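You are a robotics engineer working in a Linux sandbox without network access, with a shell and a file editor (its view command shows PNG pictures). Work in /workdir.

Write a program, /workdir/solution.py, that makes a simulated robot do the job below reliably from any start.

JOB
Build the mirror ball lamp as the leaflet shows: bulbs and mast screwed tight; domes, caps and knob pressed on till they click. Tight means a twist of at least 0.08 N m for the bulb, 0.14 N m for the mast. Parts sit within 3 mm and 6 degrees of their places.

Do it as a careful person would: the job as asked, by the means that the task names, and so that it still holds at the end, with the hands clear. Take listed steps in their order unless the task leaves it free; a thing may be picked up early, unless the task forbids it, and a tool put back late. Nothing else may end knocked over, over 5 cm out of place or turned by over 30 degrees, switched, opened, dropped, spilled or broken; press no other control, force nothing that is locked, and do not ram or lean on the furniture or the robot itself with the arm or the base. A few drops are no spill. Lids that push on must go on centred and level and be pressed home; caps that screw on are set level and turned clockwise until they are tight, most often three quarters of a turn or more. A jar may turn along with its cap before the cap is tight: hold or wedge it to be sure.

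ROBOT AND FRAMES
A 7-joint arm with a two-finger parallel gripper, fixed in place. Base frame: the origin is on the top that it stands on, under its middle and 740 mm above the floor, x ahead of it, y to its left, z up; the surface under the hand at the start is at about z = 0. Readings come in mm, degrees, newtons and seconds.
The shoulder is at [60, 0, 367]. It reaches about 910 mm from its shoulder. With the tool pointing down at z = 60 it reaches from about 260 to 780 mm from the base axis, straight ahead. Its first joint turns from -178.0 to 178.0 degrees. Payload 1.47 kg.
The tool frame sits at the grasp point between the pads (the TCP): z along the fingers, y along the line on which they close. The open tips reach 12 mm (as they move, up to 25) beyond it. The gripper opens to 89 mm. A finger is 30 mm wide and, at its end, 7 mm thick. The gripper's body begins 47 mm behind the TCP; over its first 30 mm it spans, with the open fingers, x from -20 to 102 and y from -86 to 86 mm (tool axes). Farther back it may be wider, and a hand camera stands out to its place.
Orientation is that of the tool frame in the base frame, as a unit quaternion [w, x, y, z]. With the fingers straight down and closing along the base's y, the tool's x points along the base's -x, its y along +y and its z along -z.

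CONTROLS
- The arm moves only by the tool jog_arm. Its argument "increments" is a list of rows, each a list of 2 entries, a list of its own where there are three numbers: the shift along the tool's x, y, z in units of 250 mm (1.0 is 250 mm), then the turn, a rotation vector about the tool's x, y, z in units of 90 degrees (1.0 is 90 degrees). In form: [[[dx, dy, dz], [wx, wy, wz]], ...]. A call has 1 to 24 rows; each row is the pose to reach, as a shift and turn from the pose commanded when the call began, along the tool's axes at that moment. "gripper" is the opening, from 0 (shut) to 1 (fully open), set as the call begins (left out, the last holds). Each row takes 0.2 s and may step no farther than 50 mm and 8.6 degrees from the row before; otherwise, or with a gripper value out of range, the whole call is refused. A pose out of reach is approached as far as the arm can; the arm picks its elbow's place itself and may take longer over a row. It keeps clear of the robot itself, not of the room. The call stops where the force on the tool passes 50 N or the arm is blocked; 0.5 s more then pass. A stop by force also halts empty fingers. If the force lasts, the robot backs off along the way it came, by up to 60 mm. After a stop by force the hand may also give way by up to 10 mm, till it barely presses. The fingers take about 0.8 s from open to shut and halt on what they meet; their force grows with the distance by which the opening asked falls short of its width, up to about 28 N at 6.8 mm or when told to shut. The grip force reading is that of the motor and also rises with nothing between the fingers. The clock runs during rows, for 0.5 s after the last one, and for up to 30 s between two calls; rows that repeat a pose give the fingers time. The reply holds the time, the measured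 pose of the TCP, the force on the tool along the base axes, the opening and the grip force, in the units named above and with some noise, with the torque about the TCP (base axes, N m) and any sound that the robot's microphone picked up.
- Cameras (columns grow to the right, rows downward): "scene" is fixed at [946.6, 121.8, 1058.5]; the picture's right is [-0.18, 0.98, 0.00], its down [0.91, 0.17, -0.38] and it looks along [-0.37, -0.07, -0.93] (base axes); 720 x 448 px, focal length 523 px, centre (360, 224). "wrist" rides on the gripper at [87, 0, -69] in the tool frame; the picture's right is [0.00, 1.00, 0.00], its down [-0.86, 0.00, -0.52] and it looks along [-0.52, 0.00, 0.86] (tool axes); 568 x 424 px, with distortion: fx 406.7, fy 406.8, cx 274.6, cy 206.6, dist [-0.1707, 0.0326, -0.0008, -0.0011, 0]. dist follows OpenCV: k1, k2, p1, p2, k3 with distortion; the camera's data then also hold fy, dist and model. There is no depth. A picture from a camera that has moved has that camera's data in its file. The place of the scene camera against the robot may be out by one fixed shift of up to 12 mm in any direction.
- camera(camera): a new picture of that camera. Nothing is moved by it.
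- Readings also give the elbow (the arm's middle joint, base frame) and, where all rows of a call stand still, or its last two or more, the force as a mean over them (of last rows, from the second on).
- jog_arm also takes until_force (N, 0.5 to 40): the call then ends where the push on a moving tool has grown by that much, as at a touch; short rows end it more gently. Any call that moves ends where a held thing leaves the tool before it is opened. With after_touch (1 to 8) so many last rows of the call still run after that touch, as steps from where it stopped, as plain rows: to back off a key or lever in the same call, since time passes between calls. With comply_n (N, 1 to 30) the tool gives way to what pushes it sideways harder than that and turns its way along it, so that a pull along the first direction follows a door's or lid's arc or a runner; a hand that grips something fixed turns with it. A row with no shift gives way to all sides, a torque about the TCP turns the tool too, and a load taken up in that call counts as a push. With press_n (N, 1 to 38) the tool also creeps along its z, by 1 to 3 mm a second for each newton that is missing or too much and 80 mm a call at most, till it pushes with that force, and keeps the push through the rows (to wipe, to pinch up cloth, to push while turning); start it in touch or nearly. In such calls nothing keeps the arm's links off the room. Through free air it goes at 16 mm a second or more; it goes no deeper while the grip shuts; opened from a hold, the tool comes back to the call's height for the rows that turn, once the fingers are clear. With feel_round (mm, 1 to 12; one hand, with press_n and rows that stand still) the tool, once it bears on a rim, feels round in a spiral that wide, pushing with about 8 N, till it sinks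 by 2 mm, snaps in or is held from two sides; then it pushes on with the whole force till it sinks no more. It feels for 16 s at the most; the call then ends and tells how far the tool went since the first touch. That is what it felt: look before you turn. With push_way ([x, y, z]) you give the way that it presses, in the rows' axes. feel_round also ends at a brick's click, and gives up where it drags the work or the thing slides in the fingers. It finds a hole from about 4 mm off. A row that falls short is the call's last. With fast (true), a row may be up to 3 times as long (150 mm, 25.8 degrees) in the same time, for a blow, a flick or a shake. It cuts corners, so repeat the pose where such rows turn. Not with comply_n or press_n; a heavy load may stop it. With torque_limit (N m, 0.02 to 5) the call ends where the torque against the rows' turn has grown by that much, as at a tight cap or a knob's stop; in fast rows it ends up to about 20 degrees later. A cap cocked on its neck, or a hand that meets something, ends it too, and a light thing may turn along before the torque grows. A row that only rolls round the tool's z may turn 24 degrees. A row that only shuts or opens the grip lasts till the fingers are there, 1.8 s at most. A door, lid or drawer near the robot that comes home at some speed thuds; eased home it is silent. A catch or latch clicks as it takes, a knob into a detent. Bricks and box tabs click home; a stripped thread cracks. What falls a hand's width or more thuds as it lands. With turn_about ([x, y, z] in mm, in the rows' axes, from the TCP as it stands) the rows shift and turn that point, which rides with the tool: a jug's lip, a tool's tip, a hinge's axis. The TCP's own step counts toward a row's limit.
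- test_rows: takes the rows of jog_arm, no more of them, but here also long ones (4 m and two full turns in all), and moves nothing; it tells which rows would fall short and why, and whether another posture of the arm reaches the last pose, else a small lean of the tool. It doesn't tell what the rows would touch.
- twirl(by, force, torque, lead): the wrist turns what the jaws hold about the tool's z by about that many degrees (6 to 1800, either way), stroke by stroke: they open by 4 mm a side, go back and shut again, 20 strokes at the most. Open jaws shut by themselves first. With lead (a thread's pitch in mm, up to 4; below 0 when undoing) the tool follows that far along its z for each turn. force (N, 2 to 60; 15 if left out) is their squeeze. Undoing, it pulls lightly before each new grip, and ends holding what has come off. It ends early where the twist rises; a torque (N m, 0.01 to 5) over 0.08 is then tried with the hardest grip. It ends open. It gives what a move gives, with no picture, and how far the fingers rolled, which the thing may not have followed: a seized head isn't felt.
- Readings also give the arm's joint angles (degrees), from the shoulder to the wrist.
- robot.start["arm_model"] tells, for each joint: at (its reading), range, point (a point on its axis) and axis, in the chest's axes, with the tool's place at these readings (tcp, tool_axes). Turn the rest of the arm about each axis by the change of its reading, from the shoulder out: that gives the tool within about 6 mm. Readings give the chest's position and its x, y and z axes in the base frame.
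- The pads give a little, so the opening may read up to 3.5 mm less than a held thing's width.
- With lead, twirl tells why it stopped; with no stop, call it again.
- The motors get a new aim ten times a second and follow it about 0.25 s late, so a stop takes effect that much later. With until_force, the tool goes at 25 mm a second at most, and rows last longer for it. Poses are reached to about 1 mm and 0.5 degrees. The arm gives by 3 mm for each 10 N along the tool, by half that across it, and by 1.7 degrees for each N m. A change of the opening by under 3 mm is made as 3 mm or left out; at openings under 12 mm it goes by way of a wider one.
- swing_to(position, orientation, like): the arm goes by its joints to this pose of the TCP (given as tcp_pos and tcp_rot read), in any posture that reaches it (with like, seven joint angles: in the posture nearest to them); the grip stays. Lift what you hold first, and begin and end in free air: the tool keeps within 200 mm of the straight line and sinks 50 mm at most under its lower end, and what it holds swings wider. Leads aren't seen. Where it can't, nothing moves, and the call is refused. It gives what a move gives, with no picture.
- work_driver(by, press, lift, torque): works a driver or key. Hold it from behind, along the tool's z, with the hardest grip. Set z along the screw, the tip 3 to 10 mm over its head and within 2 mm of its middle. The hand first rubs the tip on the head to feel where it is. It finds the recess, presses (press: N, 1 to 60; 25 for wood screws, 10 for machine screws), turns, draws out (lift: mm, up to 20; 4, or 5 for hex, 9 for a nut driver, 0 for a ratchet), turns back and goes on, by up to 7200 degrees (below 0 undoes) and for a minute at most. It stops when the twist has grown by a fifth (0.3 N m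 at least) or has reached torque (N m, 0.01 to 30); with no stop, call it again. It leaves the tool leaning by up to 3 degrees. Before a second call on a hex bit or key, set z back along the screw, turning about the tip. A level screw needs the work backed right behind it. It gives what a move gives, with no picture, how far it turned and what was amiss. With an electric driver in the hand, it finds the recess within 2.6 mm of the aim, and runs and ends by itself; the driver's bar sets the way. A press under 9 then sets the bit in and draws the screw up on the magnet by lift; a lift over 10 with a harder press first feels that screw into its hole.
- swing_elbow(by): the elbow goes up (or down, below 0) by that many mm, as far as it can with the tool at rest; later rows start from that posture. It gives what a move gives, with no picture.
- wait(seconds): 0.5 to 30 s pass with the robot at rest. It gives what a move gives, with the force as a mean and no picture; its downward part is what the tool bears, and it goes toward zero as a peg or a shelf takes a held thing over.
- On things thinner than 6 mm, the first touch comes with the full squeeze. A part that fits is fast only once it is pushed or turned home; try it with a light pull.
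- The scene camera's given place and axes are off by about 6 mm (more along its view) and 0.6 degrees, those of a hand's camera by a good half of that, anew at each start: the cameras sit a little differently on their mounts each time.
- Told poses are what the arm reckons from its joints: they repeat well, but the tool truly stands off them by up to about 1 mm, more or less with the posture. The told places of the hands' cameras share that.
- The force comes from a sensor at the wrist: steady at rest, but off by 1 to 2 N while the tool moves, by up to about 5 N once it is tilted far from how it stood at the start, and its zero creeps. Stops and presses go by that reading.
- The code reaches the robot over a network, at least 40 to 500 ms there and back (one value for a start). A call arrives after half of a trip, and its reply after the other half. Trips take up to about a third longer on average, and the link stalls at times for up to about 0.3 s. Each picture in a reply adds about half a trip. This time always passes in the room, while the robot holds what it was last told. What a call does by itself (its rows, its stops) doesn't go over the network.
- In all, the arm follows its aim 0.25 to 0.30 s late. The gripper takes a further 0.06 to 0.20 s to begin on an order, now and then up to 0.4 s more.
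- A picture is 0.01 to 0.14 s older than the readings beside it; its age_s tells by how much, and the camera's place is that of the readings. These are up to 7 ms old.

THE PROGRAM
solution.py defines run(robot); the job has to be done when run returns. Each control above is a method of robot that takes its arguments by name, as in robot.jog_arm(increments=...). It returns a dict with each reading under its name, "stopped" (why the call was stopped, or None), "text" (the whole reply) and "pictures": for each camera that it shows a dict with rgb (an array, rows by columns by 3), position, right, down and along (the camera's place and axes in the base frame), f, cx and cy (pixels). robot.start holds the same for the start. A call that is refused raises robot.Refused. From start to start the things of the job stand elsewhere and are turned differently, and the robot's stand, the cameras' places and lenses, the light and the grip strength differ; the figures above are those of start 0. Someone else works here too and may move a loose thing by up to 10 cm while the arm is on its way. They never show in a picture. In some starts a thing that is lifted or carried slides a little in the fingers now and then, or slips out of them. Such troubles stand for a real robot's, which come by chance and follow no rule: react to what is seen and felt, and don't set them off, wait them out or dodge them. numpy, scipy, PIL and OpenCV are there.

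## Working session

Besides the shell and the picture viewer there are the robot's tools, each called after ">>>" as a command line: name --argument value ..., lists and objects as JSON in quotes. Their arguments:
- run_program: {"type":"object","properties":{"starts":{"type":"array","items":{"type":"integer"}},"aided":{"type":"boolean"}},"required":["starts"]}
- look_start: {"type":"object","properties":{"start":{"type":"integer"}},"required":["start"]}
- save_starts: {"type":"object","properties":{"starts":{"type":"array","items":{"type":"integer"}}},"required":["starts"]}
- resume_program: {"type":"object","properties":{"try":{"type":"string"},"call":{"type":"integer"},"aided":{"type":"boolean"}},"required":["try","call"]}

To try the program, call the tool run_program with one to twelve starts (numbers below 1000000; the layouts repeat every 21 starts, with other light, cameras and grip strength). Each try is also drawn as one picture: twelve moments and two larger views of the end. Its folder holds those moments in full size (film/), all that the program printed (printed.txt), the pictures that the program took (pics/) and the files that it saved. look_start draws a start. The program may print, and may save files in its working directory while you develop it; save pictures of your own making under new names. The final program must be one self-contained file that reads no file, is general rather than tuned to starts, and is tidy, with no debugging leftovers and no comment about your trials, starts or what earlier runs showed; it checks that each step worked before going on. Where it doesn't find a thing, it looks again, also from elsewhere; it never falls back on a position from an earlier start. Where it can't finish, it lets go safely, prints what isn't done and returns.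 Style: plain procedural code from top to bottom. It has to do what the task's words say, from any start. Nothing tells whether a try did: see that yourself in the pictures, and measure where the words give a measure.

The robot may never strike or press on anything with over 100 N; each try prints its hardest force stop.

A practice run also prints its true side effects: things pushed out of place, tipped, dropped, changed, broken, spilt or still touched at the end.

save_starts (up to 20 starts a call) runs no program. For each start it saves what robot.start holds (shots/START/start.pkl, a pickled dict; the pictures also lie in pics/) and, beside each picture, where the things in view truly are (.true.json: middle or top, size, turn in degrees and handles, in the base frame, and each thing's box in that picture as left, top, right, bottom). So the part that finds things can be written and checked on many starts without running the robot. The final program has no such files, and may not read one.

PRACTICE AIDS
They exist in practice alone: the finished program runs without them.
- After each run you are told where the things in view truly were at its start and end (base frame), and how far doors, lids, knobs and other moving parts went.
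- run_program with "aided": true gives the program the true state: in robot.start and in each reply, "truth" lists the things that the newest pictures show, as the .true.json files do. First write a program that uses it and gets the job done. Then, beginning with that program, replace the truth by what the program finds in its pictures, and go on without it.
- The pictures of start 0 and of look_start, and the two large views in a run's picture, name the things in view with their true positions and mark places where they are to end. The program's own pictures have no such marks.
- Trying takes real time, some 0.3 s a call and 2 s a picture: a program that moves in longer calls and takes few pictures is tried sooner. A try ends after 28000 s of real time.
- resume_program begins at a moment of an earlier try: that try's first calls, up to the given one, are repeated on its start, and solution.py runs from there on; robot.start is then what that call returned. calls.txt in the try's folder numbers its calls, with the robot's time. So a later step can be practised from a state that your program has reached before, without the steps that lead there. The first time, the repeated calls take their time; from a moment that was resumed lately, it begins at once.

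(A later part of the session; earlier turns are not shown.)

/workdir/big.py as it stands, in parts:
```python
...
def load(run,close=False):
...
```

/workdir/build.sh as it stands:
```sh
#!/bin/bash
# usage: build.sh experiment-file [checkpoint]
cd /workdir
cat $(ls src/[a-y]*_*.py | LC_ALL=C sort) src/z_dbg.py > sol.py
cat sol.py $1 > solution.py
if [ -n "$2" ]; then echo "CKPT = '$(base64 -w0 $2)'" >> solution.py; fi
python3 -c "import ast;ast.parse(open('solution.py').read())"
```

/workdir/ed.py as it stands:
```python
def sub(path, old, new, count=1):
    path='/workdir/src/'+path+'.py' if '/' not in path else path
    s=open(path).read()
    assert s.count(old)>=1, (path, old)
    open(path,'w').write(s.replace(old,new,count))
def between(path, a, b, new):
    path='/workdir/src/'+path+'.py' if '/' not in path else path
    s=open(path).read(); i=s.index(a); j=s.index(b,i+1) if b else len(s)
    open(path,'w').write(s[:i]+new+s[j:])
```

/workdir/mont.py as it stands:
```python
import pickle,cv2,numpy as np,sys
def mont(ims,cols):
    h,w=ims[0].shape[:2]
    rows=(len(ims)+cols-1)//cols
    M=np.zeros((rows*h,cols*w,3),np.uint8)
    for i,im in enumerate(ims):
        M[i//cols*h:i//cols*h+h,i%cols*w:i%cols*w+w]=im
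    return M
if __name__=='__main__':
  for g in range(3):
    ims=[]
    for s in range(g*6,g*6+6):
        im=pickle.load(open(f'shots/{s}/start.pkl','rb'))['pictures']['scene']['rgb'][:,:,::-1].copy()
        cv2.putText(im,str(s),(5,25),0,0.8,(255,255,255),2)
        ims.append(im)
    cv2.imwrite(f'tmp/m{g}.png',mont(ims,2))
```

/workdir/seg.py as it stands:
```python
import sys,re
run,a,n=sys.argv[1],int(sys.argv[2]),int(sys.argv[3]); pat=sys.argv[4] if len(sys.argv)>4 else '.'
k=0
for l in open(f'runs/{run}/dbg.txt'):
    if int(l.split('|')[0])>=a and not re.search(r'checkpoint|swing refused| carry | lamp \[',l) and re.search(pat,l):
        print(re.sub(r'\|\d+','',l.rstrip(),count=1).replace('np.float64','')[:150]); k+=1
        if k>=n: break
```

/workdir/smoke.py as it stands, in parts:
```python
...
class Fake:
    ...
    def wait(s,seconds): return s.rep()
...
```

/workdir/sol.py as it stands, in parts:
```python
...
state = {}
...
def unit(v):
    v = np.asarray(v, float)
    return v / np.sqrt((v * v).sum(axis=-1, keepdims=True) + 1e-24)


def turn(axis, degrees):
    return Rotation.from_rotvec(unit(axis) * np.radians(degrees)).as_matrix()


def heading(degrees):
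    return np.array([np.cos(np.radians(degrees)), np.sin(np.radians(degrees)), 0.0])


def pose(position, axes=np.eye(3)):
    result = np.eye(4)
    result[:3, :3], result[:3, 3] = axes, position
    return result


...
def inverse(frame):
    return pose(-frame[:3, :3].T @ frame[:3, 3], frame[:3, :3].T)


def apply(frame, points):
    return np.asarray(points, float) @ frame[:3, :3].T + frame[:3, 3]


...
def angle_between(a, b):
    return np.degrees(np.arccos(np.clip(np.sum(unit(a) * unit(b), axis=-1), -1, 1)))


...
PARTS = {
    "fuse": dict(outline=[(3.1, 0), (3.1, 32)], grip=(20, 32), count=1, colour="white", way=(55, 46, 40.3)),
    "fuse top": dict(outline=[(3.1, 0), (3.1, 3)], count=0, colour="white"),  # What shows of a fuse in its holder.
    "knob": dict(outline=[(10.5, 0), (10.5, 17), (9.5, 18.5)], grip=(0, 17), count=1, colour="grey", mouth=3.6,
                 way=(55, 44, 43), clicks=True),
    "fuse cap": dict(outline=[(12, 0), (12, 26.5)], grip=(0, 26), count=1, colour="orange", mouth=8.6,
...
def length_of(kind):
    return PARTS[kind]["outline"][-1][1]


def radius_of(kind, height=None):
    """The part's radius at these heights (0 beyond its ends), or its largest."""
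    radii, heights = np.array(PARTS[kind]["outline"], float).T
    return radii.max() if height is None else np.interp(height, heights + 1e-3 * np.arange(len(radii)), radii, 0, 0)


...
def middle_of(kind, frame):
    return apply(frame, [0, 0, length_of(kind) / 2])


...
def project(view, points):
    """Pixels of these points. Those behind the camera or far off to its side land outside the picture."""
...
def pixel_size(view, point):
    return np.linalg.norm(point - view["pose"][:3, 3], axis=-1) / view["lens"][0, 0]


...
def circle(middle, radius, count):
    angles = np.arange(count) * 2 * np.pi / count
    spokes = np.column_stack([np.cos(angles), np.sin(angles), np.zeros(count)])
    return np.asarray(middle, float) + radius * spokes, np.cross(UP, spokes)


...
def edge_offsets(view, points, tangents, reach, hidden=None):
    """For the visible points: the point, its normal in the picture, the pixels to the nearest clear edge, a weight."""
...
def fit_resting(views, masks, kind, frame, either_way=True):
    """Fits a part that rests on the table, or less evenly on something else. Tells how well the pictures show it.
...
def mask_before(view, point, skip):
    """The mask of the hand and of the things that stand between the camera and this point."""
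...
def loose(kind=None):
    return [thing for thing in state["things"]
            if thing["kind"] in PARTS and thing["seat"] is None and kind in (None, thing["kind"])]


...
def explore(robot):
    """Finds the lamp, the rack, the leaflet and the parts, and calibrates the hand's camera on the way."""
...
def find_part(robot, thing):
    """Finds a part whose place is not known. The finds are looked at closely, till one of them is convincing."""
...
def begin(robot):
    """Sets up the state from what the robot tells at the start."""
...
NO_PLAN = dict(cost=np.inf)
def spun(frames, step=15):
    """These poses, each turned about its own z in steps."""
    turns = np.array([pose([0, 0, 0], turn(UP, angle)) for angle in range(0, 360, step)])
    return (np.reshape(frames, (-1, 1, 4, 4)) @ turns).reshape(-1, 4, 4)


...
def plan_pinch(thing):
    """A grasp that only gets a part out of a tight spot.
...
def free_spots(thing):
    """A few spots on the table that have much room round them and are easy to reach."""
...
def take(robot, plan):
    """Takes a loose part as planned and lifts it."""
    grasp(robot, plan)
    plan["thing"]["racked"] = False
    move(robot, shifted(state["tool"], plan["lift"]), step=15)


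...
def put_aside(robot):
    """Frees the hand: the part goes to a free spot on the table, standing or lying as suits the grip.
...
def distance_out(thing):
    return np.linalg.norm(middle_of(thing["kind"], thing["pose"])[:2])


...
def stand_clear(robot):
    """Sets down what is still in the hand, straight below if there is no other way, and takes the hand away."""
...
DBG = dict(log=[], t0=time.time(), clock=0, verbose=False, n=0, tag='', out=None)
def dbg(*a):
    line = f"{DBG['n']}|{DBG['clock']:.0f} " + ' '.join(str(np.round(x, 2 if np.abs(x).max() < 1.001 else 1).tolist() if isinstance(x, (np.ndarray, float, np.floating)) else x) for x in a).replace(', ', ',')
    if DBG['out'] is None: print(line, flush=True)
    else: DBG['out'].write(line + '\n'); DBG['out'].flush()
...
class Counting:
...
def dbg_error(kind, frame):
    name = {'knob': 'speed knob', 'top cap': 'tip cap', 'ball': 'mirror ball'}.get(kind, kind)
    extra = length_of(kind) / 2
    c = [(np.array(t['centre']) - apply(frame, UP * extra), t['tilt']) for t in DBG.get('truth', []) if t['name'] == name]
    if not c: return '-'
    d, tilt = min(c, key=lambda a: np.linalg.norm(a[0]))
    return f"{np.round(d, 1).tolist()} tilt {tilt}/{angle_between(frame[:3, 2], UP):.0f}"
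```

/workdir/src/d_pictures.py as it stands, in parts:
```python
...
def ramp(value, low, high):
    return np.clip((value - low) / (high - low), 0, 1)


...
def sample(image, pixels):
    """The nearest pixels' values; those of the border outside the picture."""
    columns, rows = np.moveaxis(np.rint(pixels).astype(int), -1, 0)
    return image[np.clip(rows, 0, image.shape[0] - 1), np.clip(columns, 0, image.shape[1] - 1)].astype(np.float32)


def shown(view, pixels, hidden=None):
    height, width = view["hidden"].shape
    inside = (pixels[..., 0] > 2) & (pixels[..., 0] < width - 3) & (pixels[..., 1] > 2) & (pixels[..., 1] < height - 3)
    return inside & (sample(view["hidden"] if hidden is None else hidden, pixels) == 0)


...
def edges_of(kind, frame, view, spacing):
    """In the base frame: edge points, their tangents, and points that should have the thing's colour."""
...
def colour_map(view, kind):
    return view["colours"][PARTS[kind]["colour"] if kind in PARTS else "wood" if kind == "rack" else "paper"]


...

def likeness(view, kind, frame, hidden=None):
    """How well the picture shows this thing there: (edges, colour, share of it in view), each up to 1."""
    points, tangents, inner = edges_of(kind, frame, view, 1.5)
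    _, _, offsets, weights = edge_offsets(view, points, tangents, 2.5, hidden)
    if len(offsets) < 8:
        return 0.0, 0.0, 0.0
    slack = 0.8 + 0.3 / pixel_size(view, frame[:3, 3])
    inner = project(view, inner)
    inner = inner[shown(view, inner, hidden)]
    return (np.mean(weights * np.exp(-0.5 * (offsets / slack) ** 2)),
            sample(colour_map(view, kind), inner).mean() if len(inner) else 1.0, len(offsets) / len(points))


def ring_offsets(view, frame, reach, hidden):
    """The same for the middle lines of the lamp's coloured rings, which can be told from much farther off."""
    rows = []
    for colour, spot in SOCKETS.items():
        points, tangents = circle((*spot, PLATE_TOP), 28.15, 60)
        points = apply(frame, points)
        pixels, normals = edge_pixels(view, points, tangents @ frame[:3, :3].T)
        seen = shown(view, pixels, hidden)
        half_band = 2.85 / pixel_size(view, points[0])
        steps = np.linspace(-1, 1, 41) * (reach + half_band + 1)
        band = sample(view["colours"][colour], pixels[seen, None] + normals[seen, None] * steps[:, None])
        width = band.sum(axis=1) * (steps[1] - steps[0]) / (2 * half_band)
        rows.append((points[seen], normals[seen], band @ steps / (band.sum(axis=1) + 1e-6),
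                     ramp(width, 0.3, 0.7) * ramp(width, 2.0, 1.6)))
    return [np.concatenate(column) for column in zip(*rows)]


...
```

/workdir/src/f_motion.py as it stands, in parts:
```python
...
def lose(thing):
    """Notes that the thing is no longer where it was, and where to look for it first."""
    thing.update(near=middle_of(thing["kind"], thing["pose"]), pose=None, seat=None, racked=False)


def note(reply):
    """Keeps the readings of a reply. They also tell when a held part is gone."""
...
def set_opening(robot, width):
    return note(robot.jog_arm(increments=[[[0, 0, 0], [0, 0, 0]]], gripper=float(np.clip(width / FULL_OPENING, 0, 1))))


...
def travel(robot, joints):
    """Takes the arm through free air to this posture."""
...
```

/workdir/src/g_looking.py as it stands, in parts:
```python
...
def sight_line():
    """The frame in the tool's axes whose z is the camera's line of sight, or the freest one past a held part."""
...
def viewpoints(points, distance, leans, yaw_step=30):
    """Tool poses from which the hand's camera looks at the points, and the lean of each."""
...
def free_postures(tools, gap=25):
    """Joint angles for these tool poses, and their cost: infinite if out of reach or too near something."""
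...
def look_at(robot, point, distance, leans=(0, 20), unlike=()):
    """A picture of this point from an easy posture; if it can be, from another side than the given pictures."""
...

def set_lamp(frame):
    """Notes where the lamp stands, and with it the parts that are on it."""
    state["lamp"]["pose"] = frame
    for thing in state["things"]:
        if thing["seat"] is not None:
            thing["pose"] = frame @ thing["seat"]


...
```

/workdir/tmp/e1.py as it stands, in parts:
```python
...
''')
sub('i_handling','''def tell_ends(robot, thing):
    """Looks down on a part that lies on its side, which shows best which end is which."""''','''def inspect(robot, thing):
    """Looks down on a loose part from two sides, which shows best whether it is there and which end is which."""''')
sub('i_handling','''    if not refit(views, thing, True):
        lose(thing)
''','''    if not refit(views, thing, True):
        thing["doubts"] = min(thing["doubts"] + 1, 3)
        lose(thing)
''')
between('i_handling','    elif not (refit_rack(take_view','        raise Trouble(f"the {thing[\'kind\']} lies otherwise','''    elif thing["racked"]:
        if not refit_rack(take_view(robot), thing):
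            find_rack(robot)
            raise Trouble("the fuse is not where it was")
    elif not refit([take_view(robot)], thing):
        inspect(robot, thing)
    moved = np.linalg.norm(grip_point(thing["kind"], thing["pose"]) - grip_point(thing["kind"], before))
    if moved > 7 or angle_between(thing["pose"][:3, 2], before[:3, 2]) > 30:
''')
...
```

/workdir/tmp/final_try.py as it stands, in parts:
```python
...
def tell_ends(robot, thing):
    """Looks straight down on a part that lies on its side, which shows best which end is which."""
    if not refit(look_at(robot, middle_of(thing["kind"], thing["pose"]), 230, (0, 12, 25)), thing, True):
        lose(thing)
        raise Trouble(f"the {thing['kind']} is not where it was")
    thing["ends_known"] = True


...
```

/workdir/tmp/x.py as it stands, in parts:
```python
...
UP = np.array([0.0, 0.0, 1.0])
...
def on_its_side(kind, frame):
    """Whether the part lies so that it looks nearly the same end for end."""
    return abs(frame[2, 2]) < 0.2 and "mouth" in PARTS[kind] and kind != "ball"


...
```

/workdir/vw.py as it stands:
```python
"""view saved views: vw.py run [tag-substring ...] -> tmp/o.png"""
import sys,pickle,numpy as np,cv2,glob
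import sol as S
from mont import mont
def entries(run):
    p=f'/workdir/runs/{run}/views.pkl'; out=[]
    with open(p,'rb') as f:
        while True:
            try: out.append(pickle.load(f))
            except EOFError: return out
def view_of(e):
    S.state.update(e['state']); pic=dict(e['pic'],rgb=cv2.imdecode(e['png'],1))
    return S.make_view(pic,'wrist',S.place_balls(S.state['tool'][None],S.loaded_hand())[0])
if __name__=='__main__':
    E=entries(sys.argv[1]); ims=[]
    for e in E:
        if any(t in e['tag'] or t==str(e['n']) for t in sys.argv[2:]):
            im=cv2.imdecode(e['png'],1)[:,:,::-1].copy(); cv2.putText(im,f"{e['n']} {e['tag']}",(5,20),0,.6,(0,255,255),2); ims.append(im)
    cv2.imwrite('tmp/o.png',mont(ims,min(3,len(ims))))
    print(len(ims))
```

```bash
cd /workdir; export PYTHONPATH=.:$PYTHONPATH; python3 seg.py 043_start168 1096 30 | cut -c1-170 | grep -v "seated\|twirled\|fingers rolled"; cat > tmp/crop.py <<'E'
import sys,cv2,numpy as np, sol as S
from vw import entries, view_of
from mont import mont
ims=[];C={}; kind=sys.argv[1]
for a in sys.argv[2:]:
    run,n=a.split(':')
    if run not in C: C={run:entries(run)}
    e=min(C[run],key=lambda e:abs(e['n']-int(n)))
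    v=view_of(e); im=cv2.imdecode(e['png'],1)[:,:,::-1].copy()
    held=S.state['held']
    if held and held['kind']==kind: f=v['tool']@S.state['in_hand']; K=2
    else:
        nxt=[x for x in C[run] if x['n']>=e['n'] and any(t['kind']==kind and t['pose'] is not None for t in x['state']['things'])]
        f=[t['pose'] for t in nxt[0]['state']['things'] if t['kind']==kind and t['pose'] is not None][0]; K=4
    im=cv2.resize(im,None,fx=K,fy=K,interpolation=cv2.INTER_CUBIC)
    p=S.project(v,S.apply(f,[0,0,0])); cv2.circle(im,tuple(np.rint((p+.5)*K-.5).astype(int)),2,(0,255,0),-1)
    c=((S.project(v,S.middle_of(kind,f))+.5)*K).astype(int); im=np.pad(im,((250,250),(250,250),(0,0)))
    im=im[c[1]+100:c[1]+400,c[0]+100:c[0]+400].copy(); cv2.putText(im,a[9:]+' '+e['tag'],(5,20),0,.6,(0,255,255),2); ims.append(im)
cv2.imwrite('tmp/o.png',mont(ims,4))
E
python3 tmp/crop.py 'top cap' 043_start168:668 043_start168:670 043_start168:1100 043_start168:1115 043_start168:1191 043_start168:1202 043_start168:1204 043_start168:1207
```

```text
1096 ===== top cap c8.1/sl80/tilt10/o18 636.0
1100 refit top cap [1.5,-0.1,-0.0] turn 0.35 score 0.95 of 0.75 err -
1104 grip top cap 15.6 expected 16.0 F [-1.4,0.2,1.8]
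1123 held top cap foot [-0.4,-0.86,0.55] turn 0.08 [0.92,0.83,0.83,0.42,0.88,0.66,0.76,0.55] err -
1129    . z 228.5 F [-2.0,0.2,2.9] T [0.31,0.04,0.35] w 15.6 {'stopped': 'row 5: touch'}
1129 down [0.7,-0.4,210.8] [-0.2,-0.1,1.4]
1130    . z 228.4 F [-2.0,0.0,3.6] T [0.31,0.04,0.38] w 15.6 {'stopped': 'row 4: touch'}
1130 down [0.6,-0.4,210.7] [-0.2,-0.3,2.1]
1131    . z 228.0 F [-3.5,-0.3,11.2] T [0.13,0.08,0.35] w 15.6 {'the tool went since the first touch': [0.5,-0.4,-0.1]}
1132 felt [0.8,-0.8,210.7] [0.7,-0.4,3.4]
1133    . z 228.5 F [-2.1,0.3,4.0] T [0.34,0.04,0.38] w 15.6 {'stopped': 'row 3: touch'}
1133 down [1.3,-1.1,210.7] [-0.3,0.0,2.5]
1144 held top cap foot [-0.17,0.14,-0.1] turn 0.12 [0.91,0.81,0.86,0.49,0.87,0.7,0.73,0.53] err -
1150    . z 228.4 F [-1.9,0.2,3.0] T [0.32,0.05,0.34] w 15.6 {'stopped': 'row 6: touch'}
1150 down [-0.2,-0.1,210.6] [-0.1,-0.1,1.5]
1151    . z 228.3 F [-1.8,0.2,3.3] T [0.3,0.04,0.35] w 15.6 {'stopped': 'row 4: touch'}
1151 down [-0.1,-0.3,210.6] [0.0,-0.1,1.8]
1152    . z 228.0 F [-2.6,-0.7,9.9] T [0.2,0.06,0.36] w 15.6 {'the tool went since the first touch': [0.5,0.2,-0.1]}
1155 felt [0.7,-0.3,210.6] [-0.1,-0.4,1.6]
1156    . z 228.4 F [-1.9,0.0,3.5] T [0.33,0.05,0.34] w 15.6 {'stopped': 'row 3: touch'}
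1156 down [0.7,-0.5,210.6] [-0.1,-0.3,2.0]
1168 held top cap foot [-0.01,0.02,-0.01] turn 0.12 [0.92,0.82,0.85,0.49,0.86,0.69,0.7,0.42] err -
1172    . z 228.8 F [-2.0,0.0,3.3] T [0.34,0.04,0.35] w 15.6 {'stopped': 'row 6: touch'}
1172 down [0.5,-0.3,210.8] [-0.2,-0.1,1.7]
1173    . z 228.6 F [-1.8,0.1,3.7] T [0.33,0.05,0.33] w 15.6 {'stopped': 'row 4: touch'}
1173 down [0.6,-0.6,210.7] [0.0,0.0,2.1]
1174    . z 227.8 F [-2.2,0.0,11.2] T [0.15,0.07,0.34] w 15.6 {'the tool went since the first touch': [0.2,0.1,-0.2]}
1175 felt [0.6,-0.6,210.4] [0.7,-0.2,3.2]
1176    . z 228.4 F [-1.7,-0.1,3.8] T [0.32,0.05,0.32] w 15.6 {'stopped': 'row 3: touch'}
```

View /workdir/tmp/o.png

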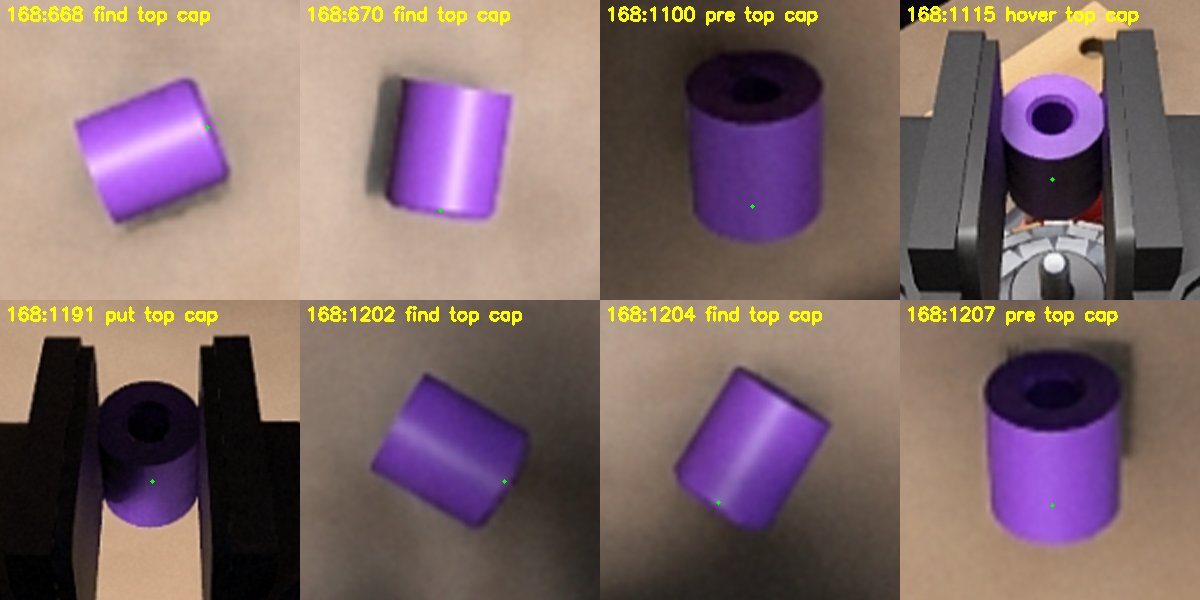

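```bash
cd /workdir; sed -n '/^@functools/,/^def edges_of/p' src/d_pictures.py | sed -n '/def part_edges/,$p'; sed -n '/^def on_its_side/,/^def ball_axis/p' src/e_finding.py; grep -n "ends_known" src/*.py | cut -c1-170; sed -n '/^def viewpoints/,/^def table_cells/p;/^def look_at/,/^def look_closely/p;/^def take_stock/,/^def find_big/p;/^def searches/,/^def refit_lamp/p' src/g_looking.py
```

```text
def part_edges(kind, slant, distance, spacing):
    """The edges that a part shows, in its own frame: points, tangents and points just inside.

    The eye is on the side of x, at this distance from the part's middle and this angle from its axis.
    """
    part, eye = PARTS[kind], turn([0, 1, 0], slant) @ UP * distance + UP * length_of(kind) / 2
    profile = np.array([(0, 0)] + part["outline"] + [(0, length_of(kind))], float)
    steps = np.diff(profile, axis=0)
    normals = unit(steps[:, ::-1] * [1, -1])
    distance = max(eye[0], 1e-6)
    rows = []  # radius, height, angle, tangent (outward, round, up), normal (outward, up)
    for i, (radius, height) in enumerate(profile[1:-1]):
        before, after = normals[i], normals[i + 1]
        if before[0] * after[1] - before[1] * after[0] > 0:
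            count = int(2 * np.pi * radius / spacing) + 1
            angles = np.arange(count) * 2 * np.pi / count
            faces = [out * (distance * np.cos(angles) - radius) + up * (eye[2] - height) > 0
                     for out, up in (before, after)]
            keep = faces[0] | faces[1] if before @ after < 0.5 else faces[0] ^ faces[1]
            rows += [(radius, height, angle, 0, 1, 0, *unit(before + after)) for angle in angles[keep]]
    for start, step, normal in zip(profile, steps, normals):
        if normal[0] > 0.2:
            cosine = (start[0] - normal[1] * (eye[2] - start[1]) / normal[0]) / distance
            count = round(np.hypot(*step) / spacing) if abs(cosine) < 1 else 0
            rows += [(*(start + step * (k + 0.5) / count), side * np.arccos(cosine), -normal[1], 0, normal[0], *normal)
                     for k in range(count) for side in (-1, 1)]
    radius, height, angle, t_out, t_round, t_up, n_out, n_up = np.array(rows).T[..., None]
    spokes = np.hstack([np.cos(angle), np.sin(angle), 0 * angle])
    points, tangents = radius * spokes + height * UP, t_out * spokes + t_round * np.cross(UP, spokes) + t_up * UP
    inner = points - (0.22 * radius + 1) * (n_out * spokes + n_up * UP)
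    path = points[:, None] + unit(eye - points)[:, None] * np.array([2, 4, 7, 11, 16, 23, 32, 45])[:, None]
    keep = (np.hypot(path[..., 0], path[..., 1]) > radius_of(kind, path[..., 2]) - 0.8).all(axis=1)
    points, tangents = points[keep], tangents[keep]
    hole = (part.get("mouth"), 0) if eye[2] < 0 else part.get("bore") if eye[2] > length_of(kind) else None
    if hole and hole[0]:
        rim, rim_tangents = circle([0, 0, hole[1]], hole[0], int(2 * np.pi * hole[0] / spacing) + 4)
        top = rim + (eye - rim) * (length_of(kind) - hole[1]) / (eye[2] - hole[1]) * (hole[1] > 0)
        keep = np.hypot(top[:, 0], top[:, 1]) < radius_of(kind) - 1
        points, tangents = np.vstack([points, rim[keep]]), np.vstack([tangents, rim_tangents[keep]])
    return points, tangents, inner


def edges_of(kind, frame, view, spacing):
def on_its_side(kind, frame):
    """Whether the part lies so that it looks nearly the same end for end."""
    return abs(frame[2, 2]) < 0.2 and "mouth" in PARTS[kind] and kind != "ball"


def ball_axis(views, masks, frame):
src/g_looking.py:183:                thing.update(pose=frame, match=min(score, 0.75), ends_known=not on_its_side(kind, frame))
src/g_looking.py:263:    thing.update(pose=frame, match=min(score, 0.75), ends_known=True)
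src/g_looking.py:312:    things = [dict(kind=kind, pose=None, near=None, seat=None, match=0.7, doubts=0, ends_known=True,
src/i_handling.py:42:    thing["ends_known"] = True
src/ib_raking.py:131:        if reachable and not thing["ends_known"]:
src/j_building.py:17:            if not thing["ends_known"]:
src/z_dbg.py:40:    for t in state['things']: t.setdefault('match', 0.7); t.setdefault('missed_at', []); t.setdefault('ends_known', not ('dome' in t['kind'] and t['pose']
def viewpoints(points, distance, leans, yaw_step=30):
    """Tool poses from which the hand's camera looks at the points, and the lean of each."""
    cameras, slants = [], []
    for point in points:
        for lean in leans:
            for way in range(0, 360, 60) if lean else [0]:
                along = turn(heading(way), lean) @ -UP
                for yaw in range(0, 360, yaw_step):
                    cameras.append(pose(point - along * distance, axes_from(along, heading(yaw))))
                    slants.append(lean)
    return np.array(cameras) @ inverse(sight_line()), np.array(slants)


def free_postures(tools, gap=25):
    """Joint angles for these tool poses, and their cost: infinite if out of reach or too near something."""
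    joints, reached = postures(tools)
    costs = np.full(len(tools), np.inf)
    usable = np.flatnonzero(reached)
    usable = usable[posture_clearance(joints[usable]) > gap]
    costs[usable] = posture_cost(joints[usable]) + np.abs(joints[usable] - state["joints"]).max(axis=1) / 120
    return joints, costs


def arrive(robot, joints):
    """Tries to take the arm to a posture for which there are others, and tells whether it got there."""
    held = state["held"]
    try:
        travel(robot, joints)
    except Trouble as trouble:
        if held and not state["held"]:
            raise
        print(trouble)
        return False
    return True


def table_cells(views):
def look_at(robot, point, distance, leans=(0, 20), unlike=()):
    """A picture of this point from an easy posture; if it can be, from another side than the given pictures."""
    for farther in (1, 1.25, 1.6, 2.2):
        tools, slants = viewpoints([point], distance * farther, leans)
        joints, costs = free_postures(tools)
        costs += slants / 40
        for view in unlike:
            turns = np.linalg.norm(turn_vector(view["tool"][:3, :3].T @ tools[:, :3, :3]), axis=1)
            costs += 6 * np.exp(-(turns / 60) ** 2)
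        if np.isfinite(costs.min()) and arrive(robot, joints[costs.argmin()]):
            return take_view(robot)
    raise Trouble("no place to look from")


def look_closely(robot, point):
def take_stock(views, fallen):
    """Finds all parts that lie loose on the table anew in these pictures."""
    things = [thing for thing in loose() if not (thing is state["held"] or thing["racked"] or strayed(thing))]
    for thing in things:
        thing["pose"] = None
    for kind in SEARCH_ORDER:
        lost = [thing for thing in things if thing["kind"] == kind]
        found = detect(views, kind, resting_rises(kind, fallen), on_table) if lost else []
        dbg('assign', kind, [round(float(s), 2) for _, s in found[:len(lost) + 1]]) if lost else None  # DBG
        for thing, (frame, score) in zip(lost, found):
            if score > (0.33 if PARTS[kind]["colour"] in HUES else 0.5):
                thing.update(pose=frame, match=min(score, 0.75), ends_known=not on_its_side(kind, frame))


def find_big(robot, views, kind, more=()):
def searches(robot, thing):
    """Looks for a part round where it was, then on the lamp, then all over the table. Yields the finds of each stage.

    After repeated misses it allows that the part leans on something, or has pushed others from their places.
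    """
    kind, views, stubborn = thing["kind"], [], thing["doubts"] > 1
    rises = resting_rises(kind, True) + leaning_rises(kind) * stubborn
    if thing["near"] is not None:
        near = thing["near"] * [1, 1, 0]
        for leans in ((0, 20), (20,)):
            views.append(look_at(robot, near, 400, leans, views))
        yield detect(views, kind, rises, lambda spots: np.linalg.norm(spots - near, axis=1) < 260)
    close = find_lamp(robot)
    for _ in range(2):
        close.append(look_at(robot, apply(state["lamp"]["pose"], UP * PLATE_TOP), 300, (20,), close))
    overhang = length_of(kind) / 2
    yield detect(close, kind, rises, lambda spots: over(state["lamp"], spots, overhang), state["lamp"])
    views += [*close, *survey(robot, state["table"], 445 - 30 * thing["doubts"])]
    if stubborn and kind != "fuse":
        take_stock(views, True)
        thing["pose"] = None
    yield detect(views, kind, rises, on_table)
    yield detect(views, kind, rises, lambda spots: over(state["rack"], spots, overhang), state["rack"])


def find_part(robot, thing):
    """Finds a part whose place is not known. The finds are looked at closely, till one of them is convincing."""
    kind, fair = thing["kind"], PARTS[thing["kind"]].get("faint", 0.5)
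    fits = [(None, fair - 0.05 * thing["doubts"])]
    for frame, score in (find for finds in searches(robot, thing) for find in finds[:3]):
        dbg('assign', kind, [round(float(score), 2)], middle_of(kind, frame), 'err', dbg_error(kind, frame))  # DBG
        if score > 0.75 * fits[0][1] and np.linalg.norm(frame[:2, 3]) < 1050:
            DBG['tag'] = 'find ' + kind  # DBG
            fits.append(fit_loose(look_closely(robot, middle_of(kind, frame)), thing, frame, True))
            dbg('close', kind, fits[-1][1], middle_of(kind, fits[-1][0]), 'err', dbg_error(kind, fits[-1][0]))  # DBG
            if fits[-1][1] > fair + 0.12:
                break
    frame, score = max(fits, key=lambda fit: fit[1])
    if frame is None:
        thing.update(near=None, doubts=min(thing["doubts"] + 1, 3))
        raise Trouble(f"the {kind} is not to be seen")
    dbg('found', kind, score, middle_of(kind, frame), 'err', dbg_error(kind, frame))  # DBG
    thing.update(pose=frame, match=min(score, 0.75), ends_known=True)


def refit_lamp(view, guess=None):
```

```bash
cd /workdir; export PYTHONPATH=.:$PYTHONPATH; cat > tmp/t_hole.py <<'E'
import glob,sys,pickle,numpy as np, sol as S, collections
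from vw import entries, view_of
S.dbg=lambda *a:None
NAME={'knob':'speed knob','top cap':'tip cap'}
KINDS=('knob','fuse cap','top cap','reflector')
data=[]
for d in sorted(glob.glob('runs/03[789]_start*')+glob.glob('runs/027_start*')+glob.glob('runs/028_start*')+glob.glob('runs/04[013]_start*')):
    try: E=entries(d[5:])
    except Exception: continue
    cnt=collections.Counter()
    for i,e in enumerate(E):
        w=e['tag'].split(' ',1)
        if len(w)<2 or w[0] not in('pre','find','ends') or w[1] not in KINDS: continue
        kind=w[1]
        # the pose as known right after
        cam=e['tool']@e['state']['camera_mount']; sight=(e['tool']@S.inverse(np.eye(4)))
        for x in E[i:i+3]:
            ts=[t for t in x['state']['things'] if t['kind']==kind and t['pose'] is not None and t['seat'] is None and t is not x['state']['held']]
            ts=[t for t in ts if S.angle_between(S.middle_of(kind,t['pose'])-cam[:3,3],cam[:3,2])<22 and np.linalg.norm(S.middle_of(kind,t['pose'])-cam[:3,3])<300]
            if ts: break
        if not ts: continue
        t=ts[0]; f=t['pose']; m=S.middle_of(kind,f)
        facing=S.unit(cam[:3,3]-m)@f[:3,2]
        if abs(facing)<0.3: continue
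        key=(kind,round(f[2,2]),facing>0); cnt[key]+=1
        if cnt[key]>(1 if f[2,2]>.9 else 3): continue
        tilt=None
        if e['truth']:
            c=[q for q in e['truth'] if q['name']==NAME.get(kind,kind) and np.linalg.norm(np.array(q['centre'])-m)<6]
            if c: tilt=c[0]['tilt']
        data.append((d[5:],e,kind,f,tilt,facing))
pickle.dump(data,open('tmp/holes.pkl','wb')); print(len(data),collections.Counter((x[2],round(x[3][2,2]),x[5]>0) for x in data))
E
python3 tmp/t_hole.py
```

```text
224 Counter({('knob', 1, np.True_): 48, ('fuse cap', 1, np.True_): 48, ('reflector', 1, np.True_): 48, ('top cap', 1, np.True_): 42, ('reflector', 0, np.True_): 8, ('reflector', -1, np.False_): 5, ('knob', 0, np.True_): 4, ('reflector', 0, np.False_): 4, ('fuse cap', 0, np.True_): 4, ('top cap', 0, np.True_): 4, ('fuse cap', 0, np.False_): 3, ('fuse cap', -1, np.False_): 3, ('knob', 0, np.False_): 3})
```

```bash
cd /workdir; export PYTHONPATH=.:$PYTHONPATH; cat > tmp/t_hole2.py <<'E'
import pickle,numpy as np, sol as S, collections,cv2
from vw import view_of
from mont import mont
S.dbg=lambda *a:None
def hole(view,kind,frame,hidden):
    part=S.PARTS[kind]; eye=S.apply(S.inverse(frame),view['pose'][:3,3])
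    h=(part['mouth'],0) if eye[2]<0 else part.get('bore')
    if not h: return np.nan
    rim,tan=S.circle([0,0,h[1]],h[0],40)
    top=rim+(eye-rim)*(S.length_of(kind)-h[1])/(eye[2]-h[1])*(h[1]>0)
    keep=np.hypot(top[:,0],top[:,1])<S.radius_of(kind)-1
    if keep.sum()<5: return np.nan
    _,_,o,w=S.edge_offsets(view,S.apply(frame,rim[keep]),tan[keep]@frame[:3,:3].T,2.5,hidden)
    if len(o)<5: return np.nan
    return np.mean(w*np.exp(-.5*(o/(0.8+0.3/S.pixel_size(view,frame[:3,3])))**2))
R=collections.defaultdict(list); ims=[]
for run,e,kind,f,tilt,facing in pickle.load(open('tmp/holes.pkl','rb')):
    v=view_of(e); t=dict(kind=kind,pose=f)
    skip=[x for x in S.state['things'] if x['kind']==kind and x['pose'] is not None and np.linalg.norm(S.middle_of(kind,x['pose'])-S.middle_of(kind,f))<10]
    m=S.mask_before(v,S.middle_of(kind,f),skip)
    g,sc=S.fit_resting([v],[m],kind,f,False)
    if sc<0.4: continue
    fl=g@S.pose([0,0,S.length_of(kind)],S.turn([1,0,0],180))
    a,b=hole(v,kind,g,m),hole(v,kind,fl,m)
    if f[2,2]>.9: R[kind].append((a,b,facing))
    if f[2,2]<.9 or b>.4:
        print(run[4:],e['n'],kind,'z%.0f'%f[2,2],'tilt',tilt,'facing %.2f'%facing,'own %.2f flipped %.2f'%(a,b))
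        im=cv2.imdecode(e['png'],1)[:,:,::-1]; c=S.project(v,S.middle_of(kind,g)).astype(int); im=np.pad(im,((60,60),(60,60),(0,0)))[c[1]+5:c[1]+115,c[0]+5:c[0]+115]
        im=cv2.resize(im,(150,150)); cv2.putText(im,f'{run[9:]}:{e["n"]}',(2,12),0,.4,(0,255,255),1); ims.append(im)
for k,r in R.items():
    r=np.array(r); print(k,len(r),'own',np.nanpercentile(r[:,0],[0,10,50,90,100]).round(2) if k=='reflector' else '', 'flipped',np.nanpercentile(r[:,1],[0,10,50,90,100]).round(2),np.percentile(r[:,2],[0,50,100]).round(2))
cv2.imwrite('tmp/o.png',mont(ims[:64],8))
E
python3 tmp/t_hole2.py
```

```text
start74 134 reflector z1 tilt None facing 1.00 own 0.98 flipped 0.55
start10 1031 fuse cap z-1 tilt None facing -0.99 own 0.32 flipped nan
start10 1219 reflector z-1 tilt 180 facing -0.42 own 0.66 flipped 0.50
start10 1239 reflector z0 tilt 90 facing 0.86 own 0.70 flipped 0.08
start13 510 fuse cap z-0 tilt None facing -0.42 own 0.43 flipped nan
start13 513 fuse cap z0 tilt None facing 0.83 own nan flipped 0.16
start13 2706 top cap z0 tilt None facing 0.61 own nan flipped 0.13
start16 457 knob z0 tilt None facing -0.60 own 0.04 flipped nan
start16 472 knob z0 tilt None facing -0.60 own 0.03 flipped nan
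start16 490 knob z0 tilt None facing -0.60 own 0.09 flipped nan
start16 546 knob z0 tilt None facing 0.74 own nan flipped 0.01
start16 610 fuse cap z-1 tilt 180 facing -0.67 own 0.60 flipped nan
start16 631 fuse cap z0 tilt 90 facing 0.83 own nan flipped 0.19
start4 1430 reflector z-1 tilt 180 facing -0.56 own 0.72 flipped 0.34
start4 1462 reflector z0 tilt 90 facing 0.87 own 0.05 flipped 0.82
start7 558 fuse cap z0 tilt 90 facing 0.83 own nan flipped 0.58
start7 625 fuse cap z0 tilt 90 facing 0.84 own nan flipped 0.10
start137 130 reflector z1 tilt None facing 1.00 own 0.99 flipped 0.49
start168 1100 top cap z-0 tilt None facing 0.63 own nan flipped 0.52
start168 1207 top cap z0 tilt None facing 0.63 own nan flipped 0.71
start168 1317 top cap z0 tilt None facing 0.63 own nan flipped 0.67
knob 48 own  flipped [0.   0.   0.01 0.05 0.13] [0.69 0.89 1.  ]
fuse cap 48 own  flipped [0.   0.   0.01 0.06 0.11] [0.68 0.96 1.  ]
reflector 48 own [0.33 0.57 0.71 0.79 0.99] flipped [0.   0.   0.05 0.1  0.55] [0.56 0.8  1.  ]
top cap 40 own  flipped [0.   0.   0.01 0.03 0.05] [0.58 0.89 1.  ]
```

View /workdir/tmp/o.png

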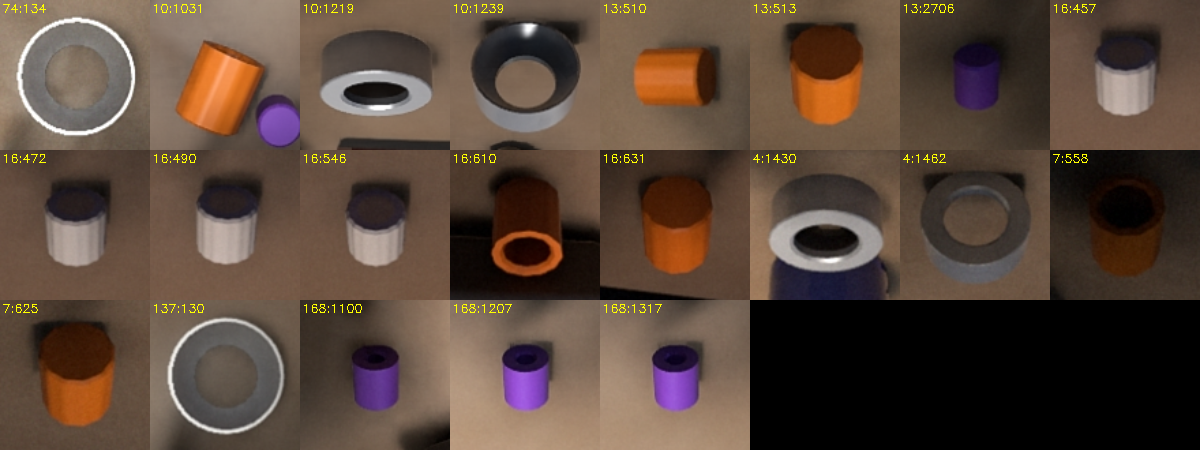

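```bash
cd /workdir; export PYTHONPATH=.:$PYTHONPATH; grep -n -B2 "^def part_edges" src/d_pictures.py; sed -n '/^def sight_line/,/^def viewpoints/p' src/g_looking.py; sed -n 1,8p src/g_looking.py; python3 - <<'E'
from ed import *
between('d_pictures', '''    points, tangents = points[keep], tangents[keep]
    hole =''', '''def edges_of(''', '''    rim, rim_tangents = hole_edges(kind, eye, spacing)
    return np.vstack([points[keep], rim]), np.vstack([tangents[keep], rim_tangents]), inner


def hole_edges(kind, eye, spacing):
    """The rim of the hole that a part shows to this eye, if any, in its own frame: points and tangents."""
    part = PARTS[kind]
    hole = (part.get("mouth"), 0) if eye[2] < 0 else part.get("bore") if eye[2] > length_of(kind) else None
    if not (hole and hole[0]):
        return np.zeros((2, 0, 3))
    rim, tangents = circle([0, 0, hole[1]], hole[0], int(2 * np.pi * hole[0] / spacing) + 4)
    top = rim + (eye - rim) * (length_of(kind) - hole[1]) / (eye[2] - hole[1]) * (hole[1] > 0)
    keep = np.hypot(top[:, 0], top[:, 1]) < radius_of(kind) - 1
    return rim[keep], tangents[keep]


''')
between('d_pictures', '''def likeness(''', '''def ring_offsets(''', '''def edge_matches(view, points, tangents, spot, hidden):
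    """For each visible one of these edge points of a thing at this spot, how well the picture shows it, up to 1."""
    _, _, offsets, weights = edge_offsets(view, points, tangents, 2.5, hidden)
    return weights * np.exp(-0.5 * (offsets / (0.8 + 0.3 / pixel_size(view, spot))) ** 2)


def likeness(view, kind, frame, hidden=None):
    """How well the picture shows this thing there: (edges, colour, share of it in view), each up to 1."""
    points, tangents, inner = edges_of(kind, frame, view, 1.5)
    matches = edge_matches(view, points, tangents, frame[:3, 3], hidden)
    if len(matches) < 8:
        return 0.0, 0.0, 0.0
    inner = project(view, inner)
    inner = inner[shown(view, inner, hidden)]
    colour = sample(colour_map(view, kind), inner).mean() if len(inner) else 1.0
    return matches.mean(), colour, len(matches) / len(points)


def hole_match(view, kind, frame, hidden):
    """How well the picture shows the hole in the part's end that faces the camera; middling if there is none to see."""
    rim, tangents = hole_edges(kind, apply(inverse(frame), view["pose"][:3, 3]), 0.7)
    matches = edge_matches(view, apply(frame, rim), tangents @ frame[:3, :3].T, frame[:3, 3], hidden) if len(rim) else []
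    return np.mean(matches) if len(matches) > 12 else 0.33


''')
sub('d_pictures', '''    part, eye = PARTS[kind], turn([0, 1, 0], slant) @ UP * distance + UP * length_of(kind) / 2
    profile = np.array([(0, 0)] + part["outline"] + [(0, length_of(kind))], float)''', '''    eye = turn([0, 1, 0], slant) @ UP * distance + UP * length_of(kind) / 2
    profile = np.array([(0, 0)] + PARTS[kind]["outline"] + [(0, length_of(kind))], float)''')
between('g_looking', 'def look_at(', '''        for view in unlike:''', '''def look_at(robot, point, distance, leans=(0, 20), unlike=(), axis=None):
    """A picture of this point from an easy posture.

    If it can be, it is taken from another side than the given pictures, and from near either end of the given axis.
    """
    for farther in (1, 1.25, 1.6, 2.2):
        tools, slants = viewpoints([point], distance * farther, leans)
        joints, costs = free_postures(tools)
        costs += slants / 40
        if axis is not None:
            costs += 12 * ramp(np.abs((tools @ sight_line())[:, :3, 2] @ axis), 0.7, 0.4)
''')
sub('g_looking', '''def set_lamp(frame):''', '''def tell_ends(robot, thing):
    """Settles which end of a loose part is which. A short, plain one tells it only by its hole, seen aslant."""
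    kind, frame = thing["kind"], thing["pose"]
    if kind in ("knob", "fuse cap", "reflector", "top cap"):
        middle, over_end = middle_of(kind, frame), pose(UP * length_of(kind), turn([1, 0, 0], 180))
        DBG['tag'] = 'hole ' + kind  # DBG
        view = look_at(robot, middle, 210, (35, 50), axis=frame[:3, 2])
        hidden = mask_before(view, middle, [thing])
        fitted, score = fit_resting([view], [hidden], kind, frame, False)
        holes = [hole_match(view, kind, way, hidden) for way in (fitted, fitted @ over_end)]
        dbg('ends', kind, score, np.array(holes), unit(view["pose"][:3, 3] - middle) @ frame[:3, 2], 'err', dbg_error(kind, frame))  # DBG
        if score > 0.4 and abs(unit(view["pose"][:3, 3] - middle) @ frame[:3, 2]) > 0.5 and holes[1] > holes[0]:
            thing["pose"] = frame @ over_end
    thing["ends_known"] = True


def set_lamp(frame):''')
sub('g_looking', '''    thing.update(pose=frame, match=min(score, 0.75), ends_known=True)
''', '''    thing.update(pose=frame, match=min(score, 0.75), ends_known=False)
    tell_ends(robot, thing)
''')
sub('g_looking', 'ends_known=not on_its_side(kind, frame))', 'ends_known=not (fallen or on_its_side(kind, frame)))')
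sub('i_handling', '''    thing["ends_known"] = True
''', '''    tell_ends(robot, thing)
''')
E
./build.sh empty.py; python3 final.py tmp/x.py; sed -n 1,20p src/d_pictures.py | grep -A3 "def ramp"; cat stress1.py
```

```text
166-
167-@functools.cache
168:def part_edges(kind, slant, distance, spacing):
def sight_line():
    """The frame in the tool's axes whose z is the camera's line of sight, or the freest one past a held part."""
    if not state["held"]:
        return state["camera_mount"]
    probe = dict(state["empty_view"], pose=state["camera_mount"])
    room = cv2.distanceTransform(np.pad(~cover(probe, loaded_hand()), 1).astype(np.uint8), cv2.DIST_L2, 3)
    row, column = np.unravel_index(room.argmax(), room.shape)
    return state["camera_mount"] @ pose([0, 0, 0], swing_onto(UP, np.linalg.solve(probe["lens"], [column, row, 1])))


def viewpoints(points, distance, leans, yaw_step=30):
# ---------------------------------------------------------------- looking

SEARCH_ORDER = ["blue dome", "green dome", "yellow dome", "red dome", "ball", "fuse cap", "collar", "top cap", "mast",
                "bulb", "reflector", "knob", "fuse"]
CONVINCING = {"lamp": 0.15, "rack": 0.6, "leaflet": 0.31}  # The least support at which a big thing counts as found.


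def take_view(robot):
unused: ['run']
long: [(730, 121)] lines 2472
def ramp(value, low, high):
    return np.clip((value - low) / (high - low), 0, 1)


import random
real_travel = travel
DROP = dict(armed=False)
def travel(robot, joints):
    thing = state['held']
    if thing and DROP['armed']:
        DROP['armed'] = False
        way = route(state['joints'], joints, 1.0) or route(state['joints'], joints, 0.25)
        if way:
            share = DROP['rng'].uniform(0, 1.5)
            if share > 1 and len(way) > 1:
                follow(robot, way[0]); way = way[1:]; share -= 1
            follow(robot, state['joints'] + min(share, 1) * (way[0] - state['joints']))
            dbg('DROP', thing['kind'], thing['pose'][:3, 3], 'tilt', angle_between(thing['pose'][:3, 2], UP))
            state['held'] = None
            lose(thing)
            ahead = unit((tool_poses(joints[None])[0] - state['tool'])[:3, 3] * [1, 1, 0]) * 25
            jog(robot, shifted(state['tool'], ahead), step=49, gripper=min(1, (state['width'] + 8) / 89))
            note(robot.wait(seconds=1.5))
            raise Trouble(f"the {thing['kind']} was dropped")
    real_travel(robot, joints)
def run(robot):
    robot = Counting(robot)
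    begin(robot) if not dbg_restore(robot) else note(robot.start)
    DROP['rng'] = random.Random(int(abs(robot.start['tcp_pos'][0] * 10 + robot.start['pictures']['scene']['rgb'].sum() % 1000)) if 'CKPT' not in globals() else 1)
    explore(robot) if 'CKPT' not in globals() else None
    failed = []
    for i in range(1):
        state['done'] = i
        DROP['armed'] = True
        if not do_step(robot, *STEPS[i]):
            failed.append(STEPS[i][0]); dbg('TROUBLE FAILED', STEPS[i][0])
            if STEPS[i][0] == 'mast': break
    dbg_checkpoint('end')
    stand_clear(robot)
    print('failed', failed)
```

```bash
cd /workdir; export PYTHONPATH=.:$PYTHONPATH; python3 - <<'E'
from ed import *
sub('d_pictures', '''    matches = edge_matches(view, apply(frame, rim), tangents @ frame[:3, :3].T, frame[:3, 3], hidden) if len(rim) else []
    return np.mean(matches) if len(matches) > 12 else 0.33
''', '''    rim, tangents = apply(frame, rim), tangents @ frame[:3, :3].T
    matches = edge_matches(view, rim, tangents, frame[:3, 3], hidden) if len(rim) else []
    return np.mean(matches) if len(matches) > 12 else 0.33
''')
E
cat > stress2.py <<'E'
import random
def run(robot):
    robot = Counting(robot)
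    begin(robot)
    rng = random.Random(int(robot.start['pictures']['scene']['rgb'].sum() % 1000))
    explore(robot)
    for kind in ['top cap', 'knob', 'fuse cap', 'reflector'] * 3:
        thing = min(loose(kind), key=lambda t: t['pose'] is None)
        try:
            state['shunned'] = []
            if thing['pose'] is None:
                find_part(robot, thing)
            if distance_out(thing) > 860: continue
            plan = plan_pinch(thing)
            if plan is NO_PLAN: continue
            take(robot, plan)
            spot = free_spots(thing)[0]
            tools = spun([pose(spot + UP * 75, turn(heading(a), rng.choice([20, 40, 55])) @ turn([0, 1, 0], 180)) for a in (rng.uniform(0, 360), rng.uniform(0, 360), rng.uniform(0, 360))], 60)
            joints, costs = free_postures(tools, 15)
            if np.isfinite(costs.min()):
                travel(robot, joints[costs.argmin()])
            state['held'] = None
            lose(thing)
            set_opening(robot, state['width'] + 15)
            note(robot.wait(seconds=1.5))
            dbg('DROP', kind)
            find_part(robot, thing)
        except (Trouble, robot.Refused) as t:
            dbg('TROUBLE', t)
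            if state['held']: put_aside(robot)
    stand_clear(robot)
E
./build.sh stress2.py
```

```text
(no output)
```

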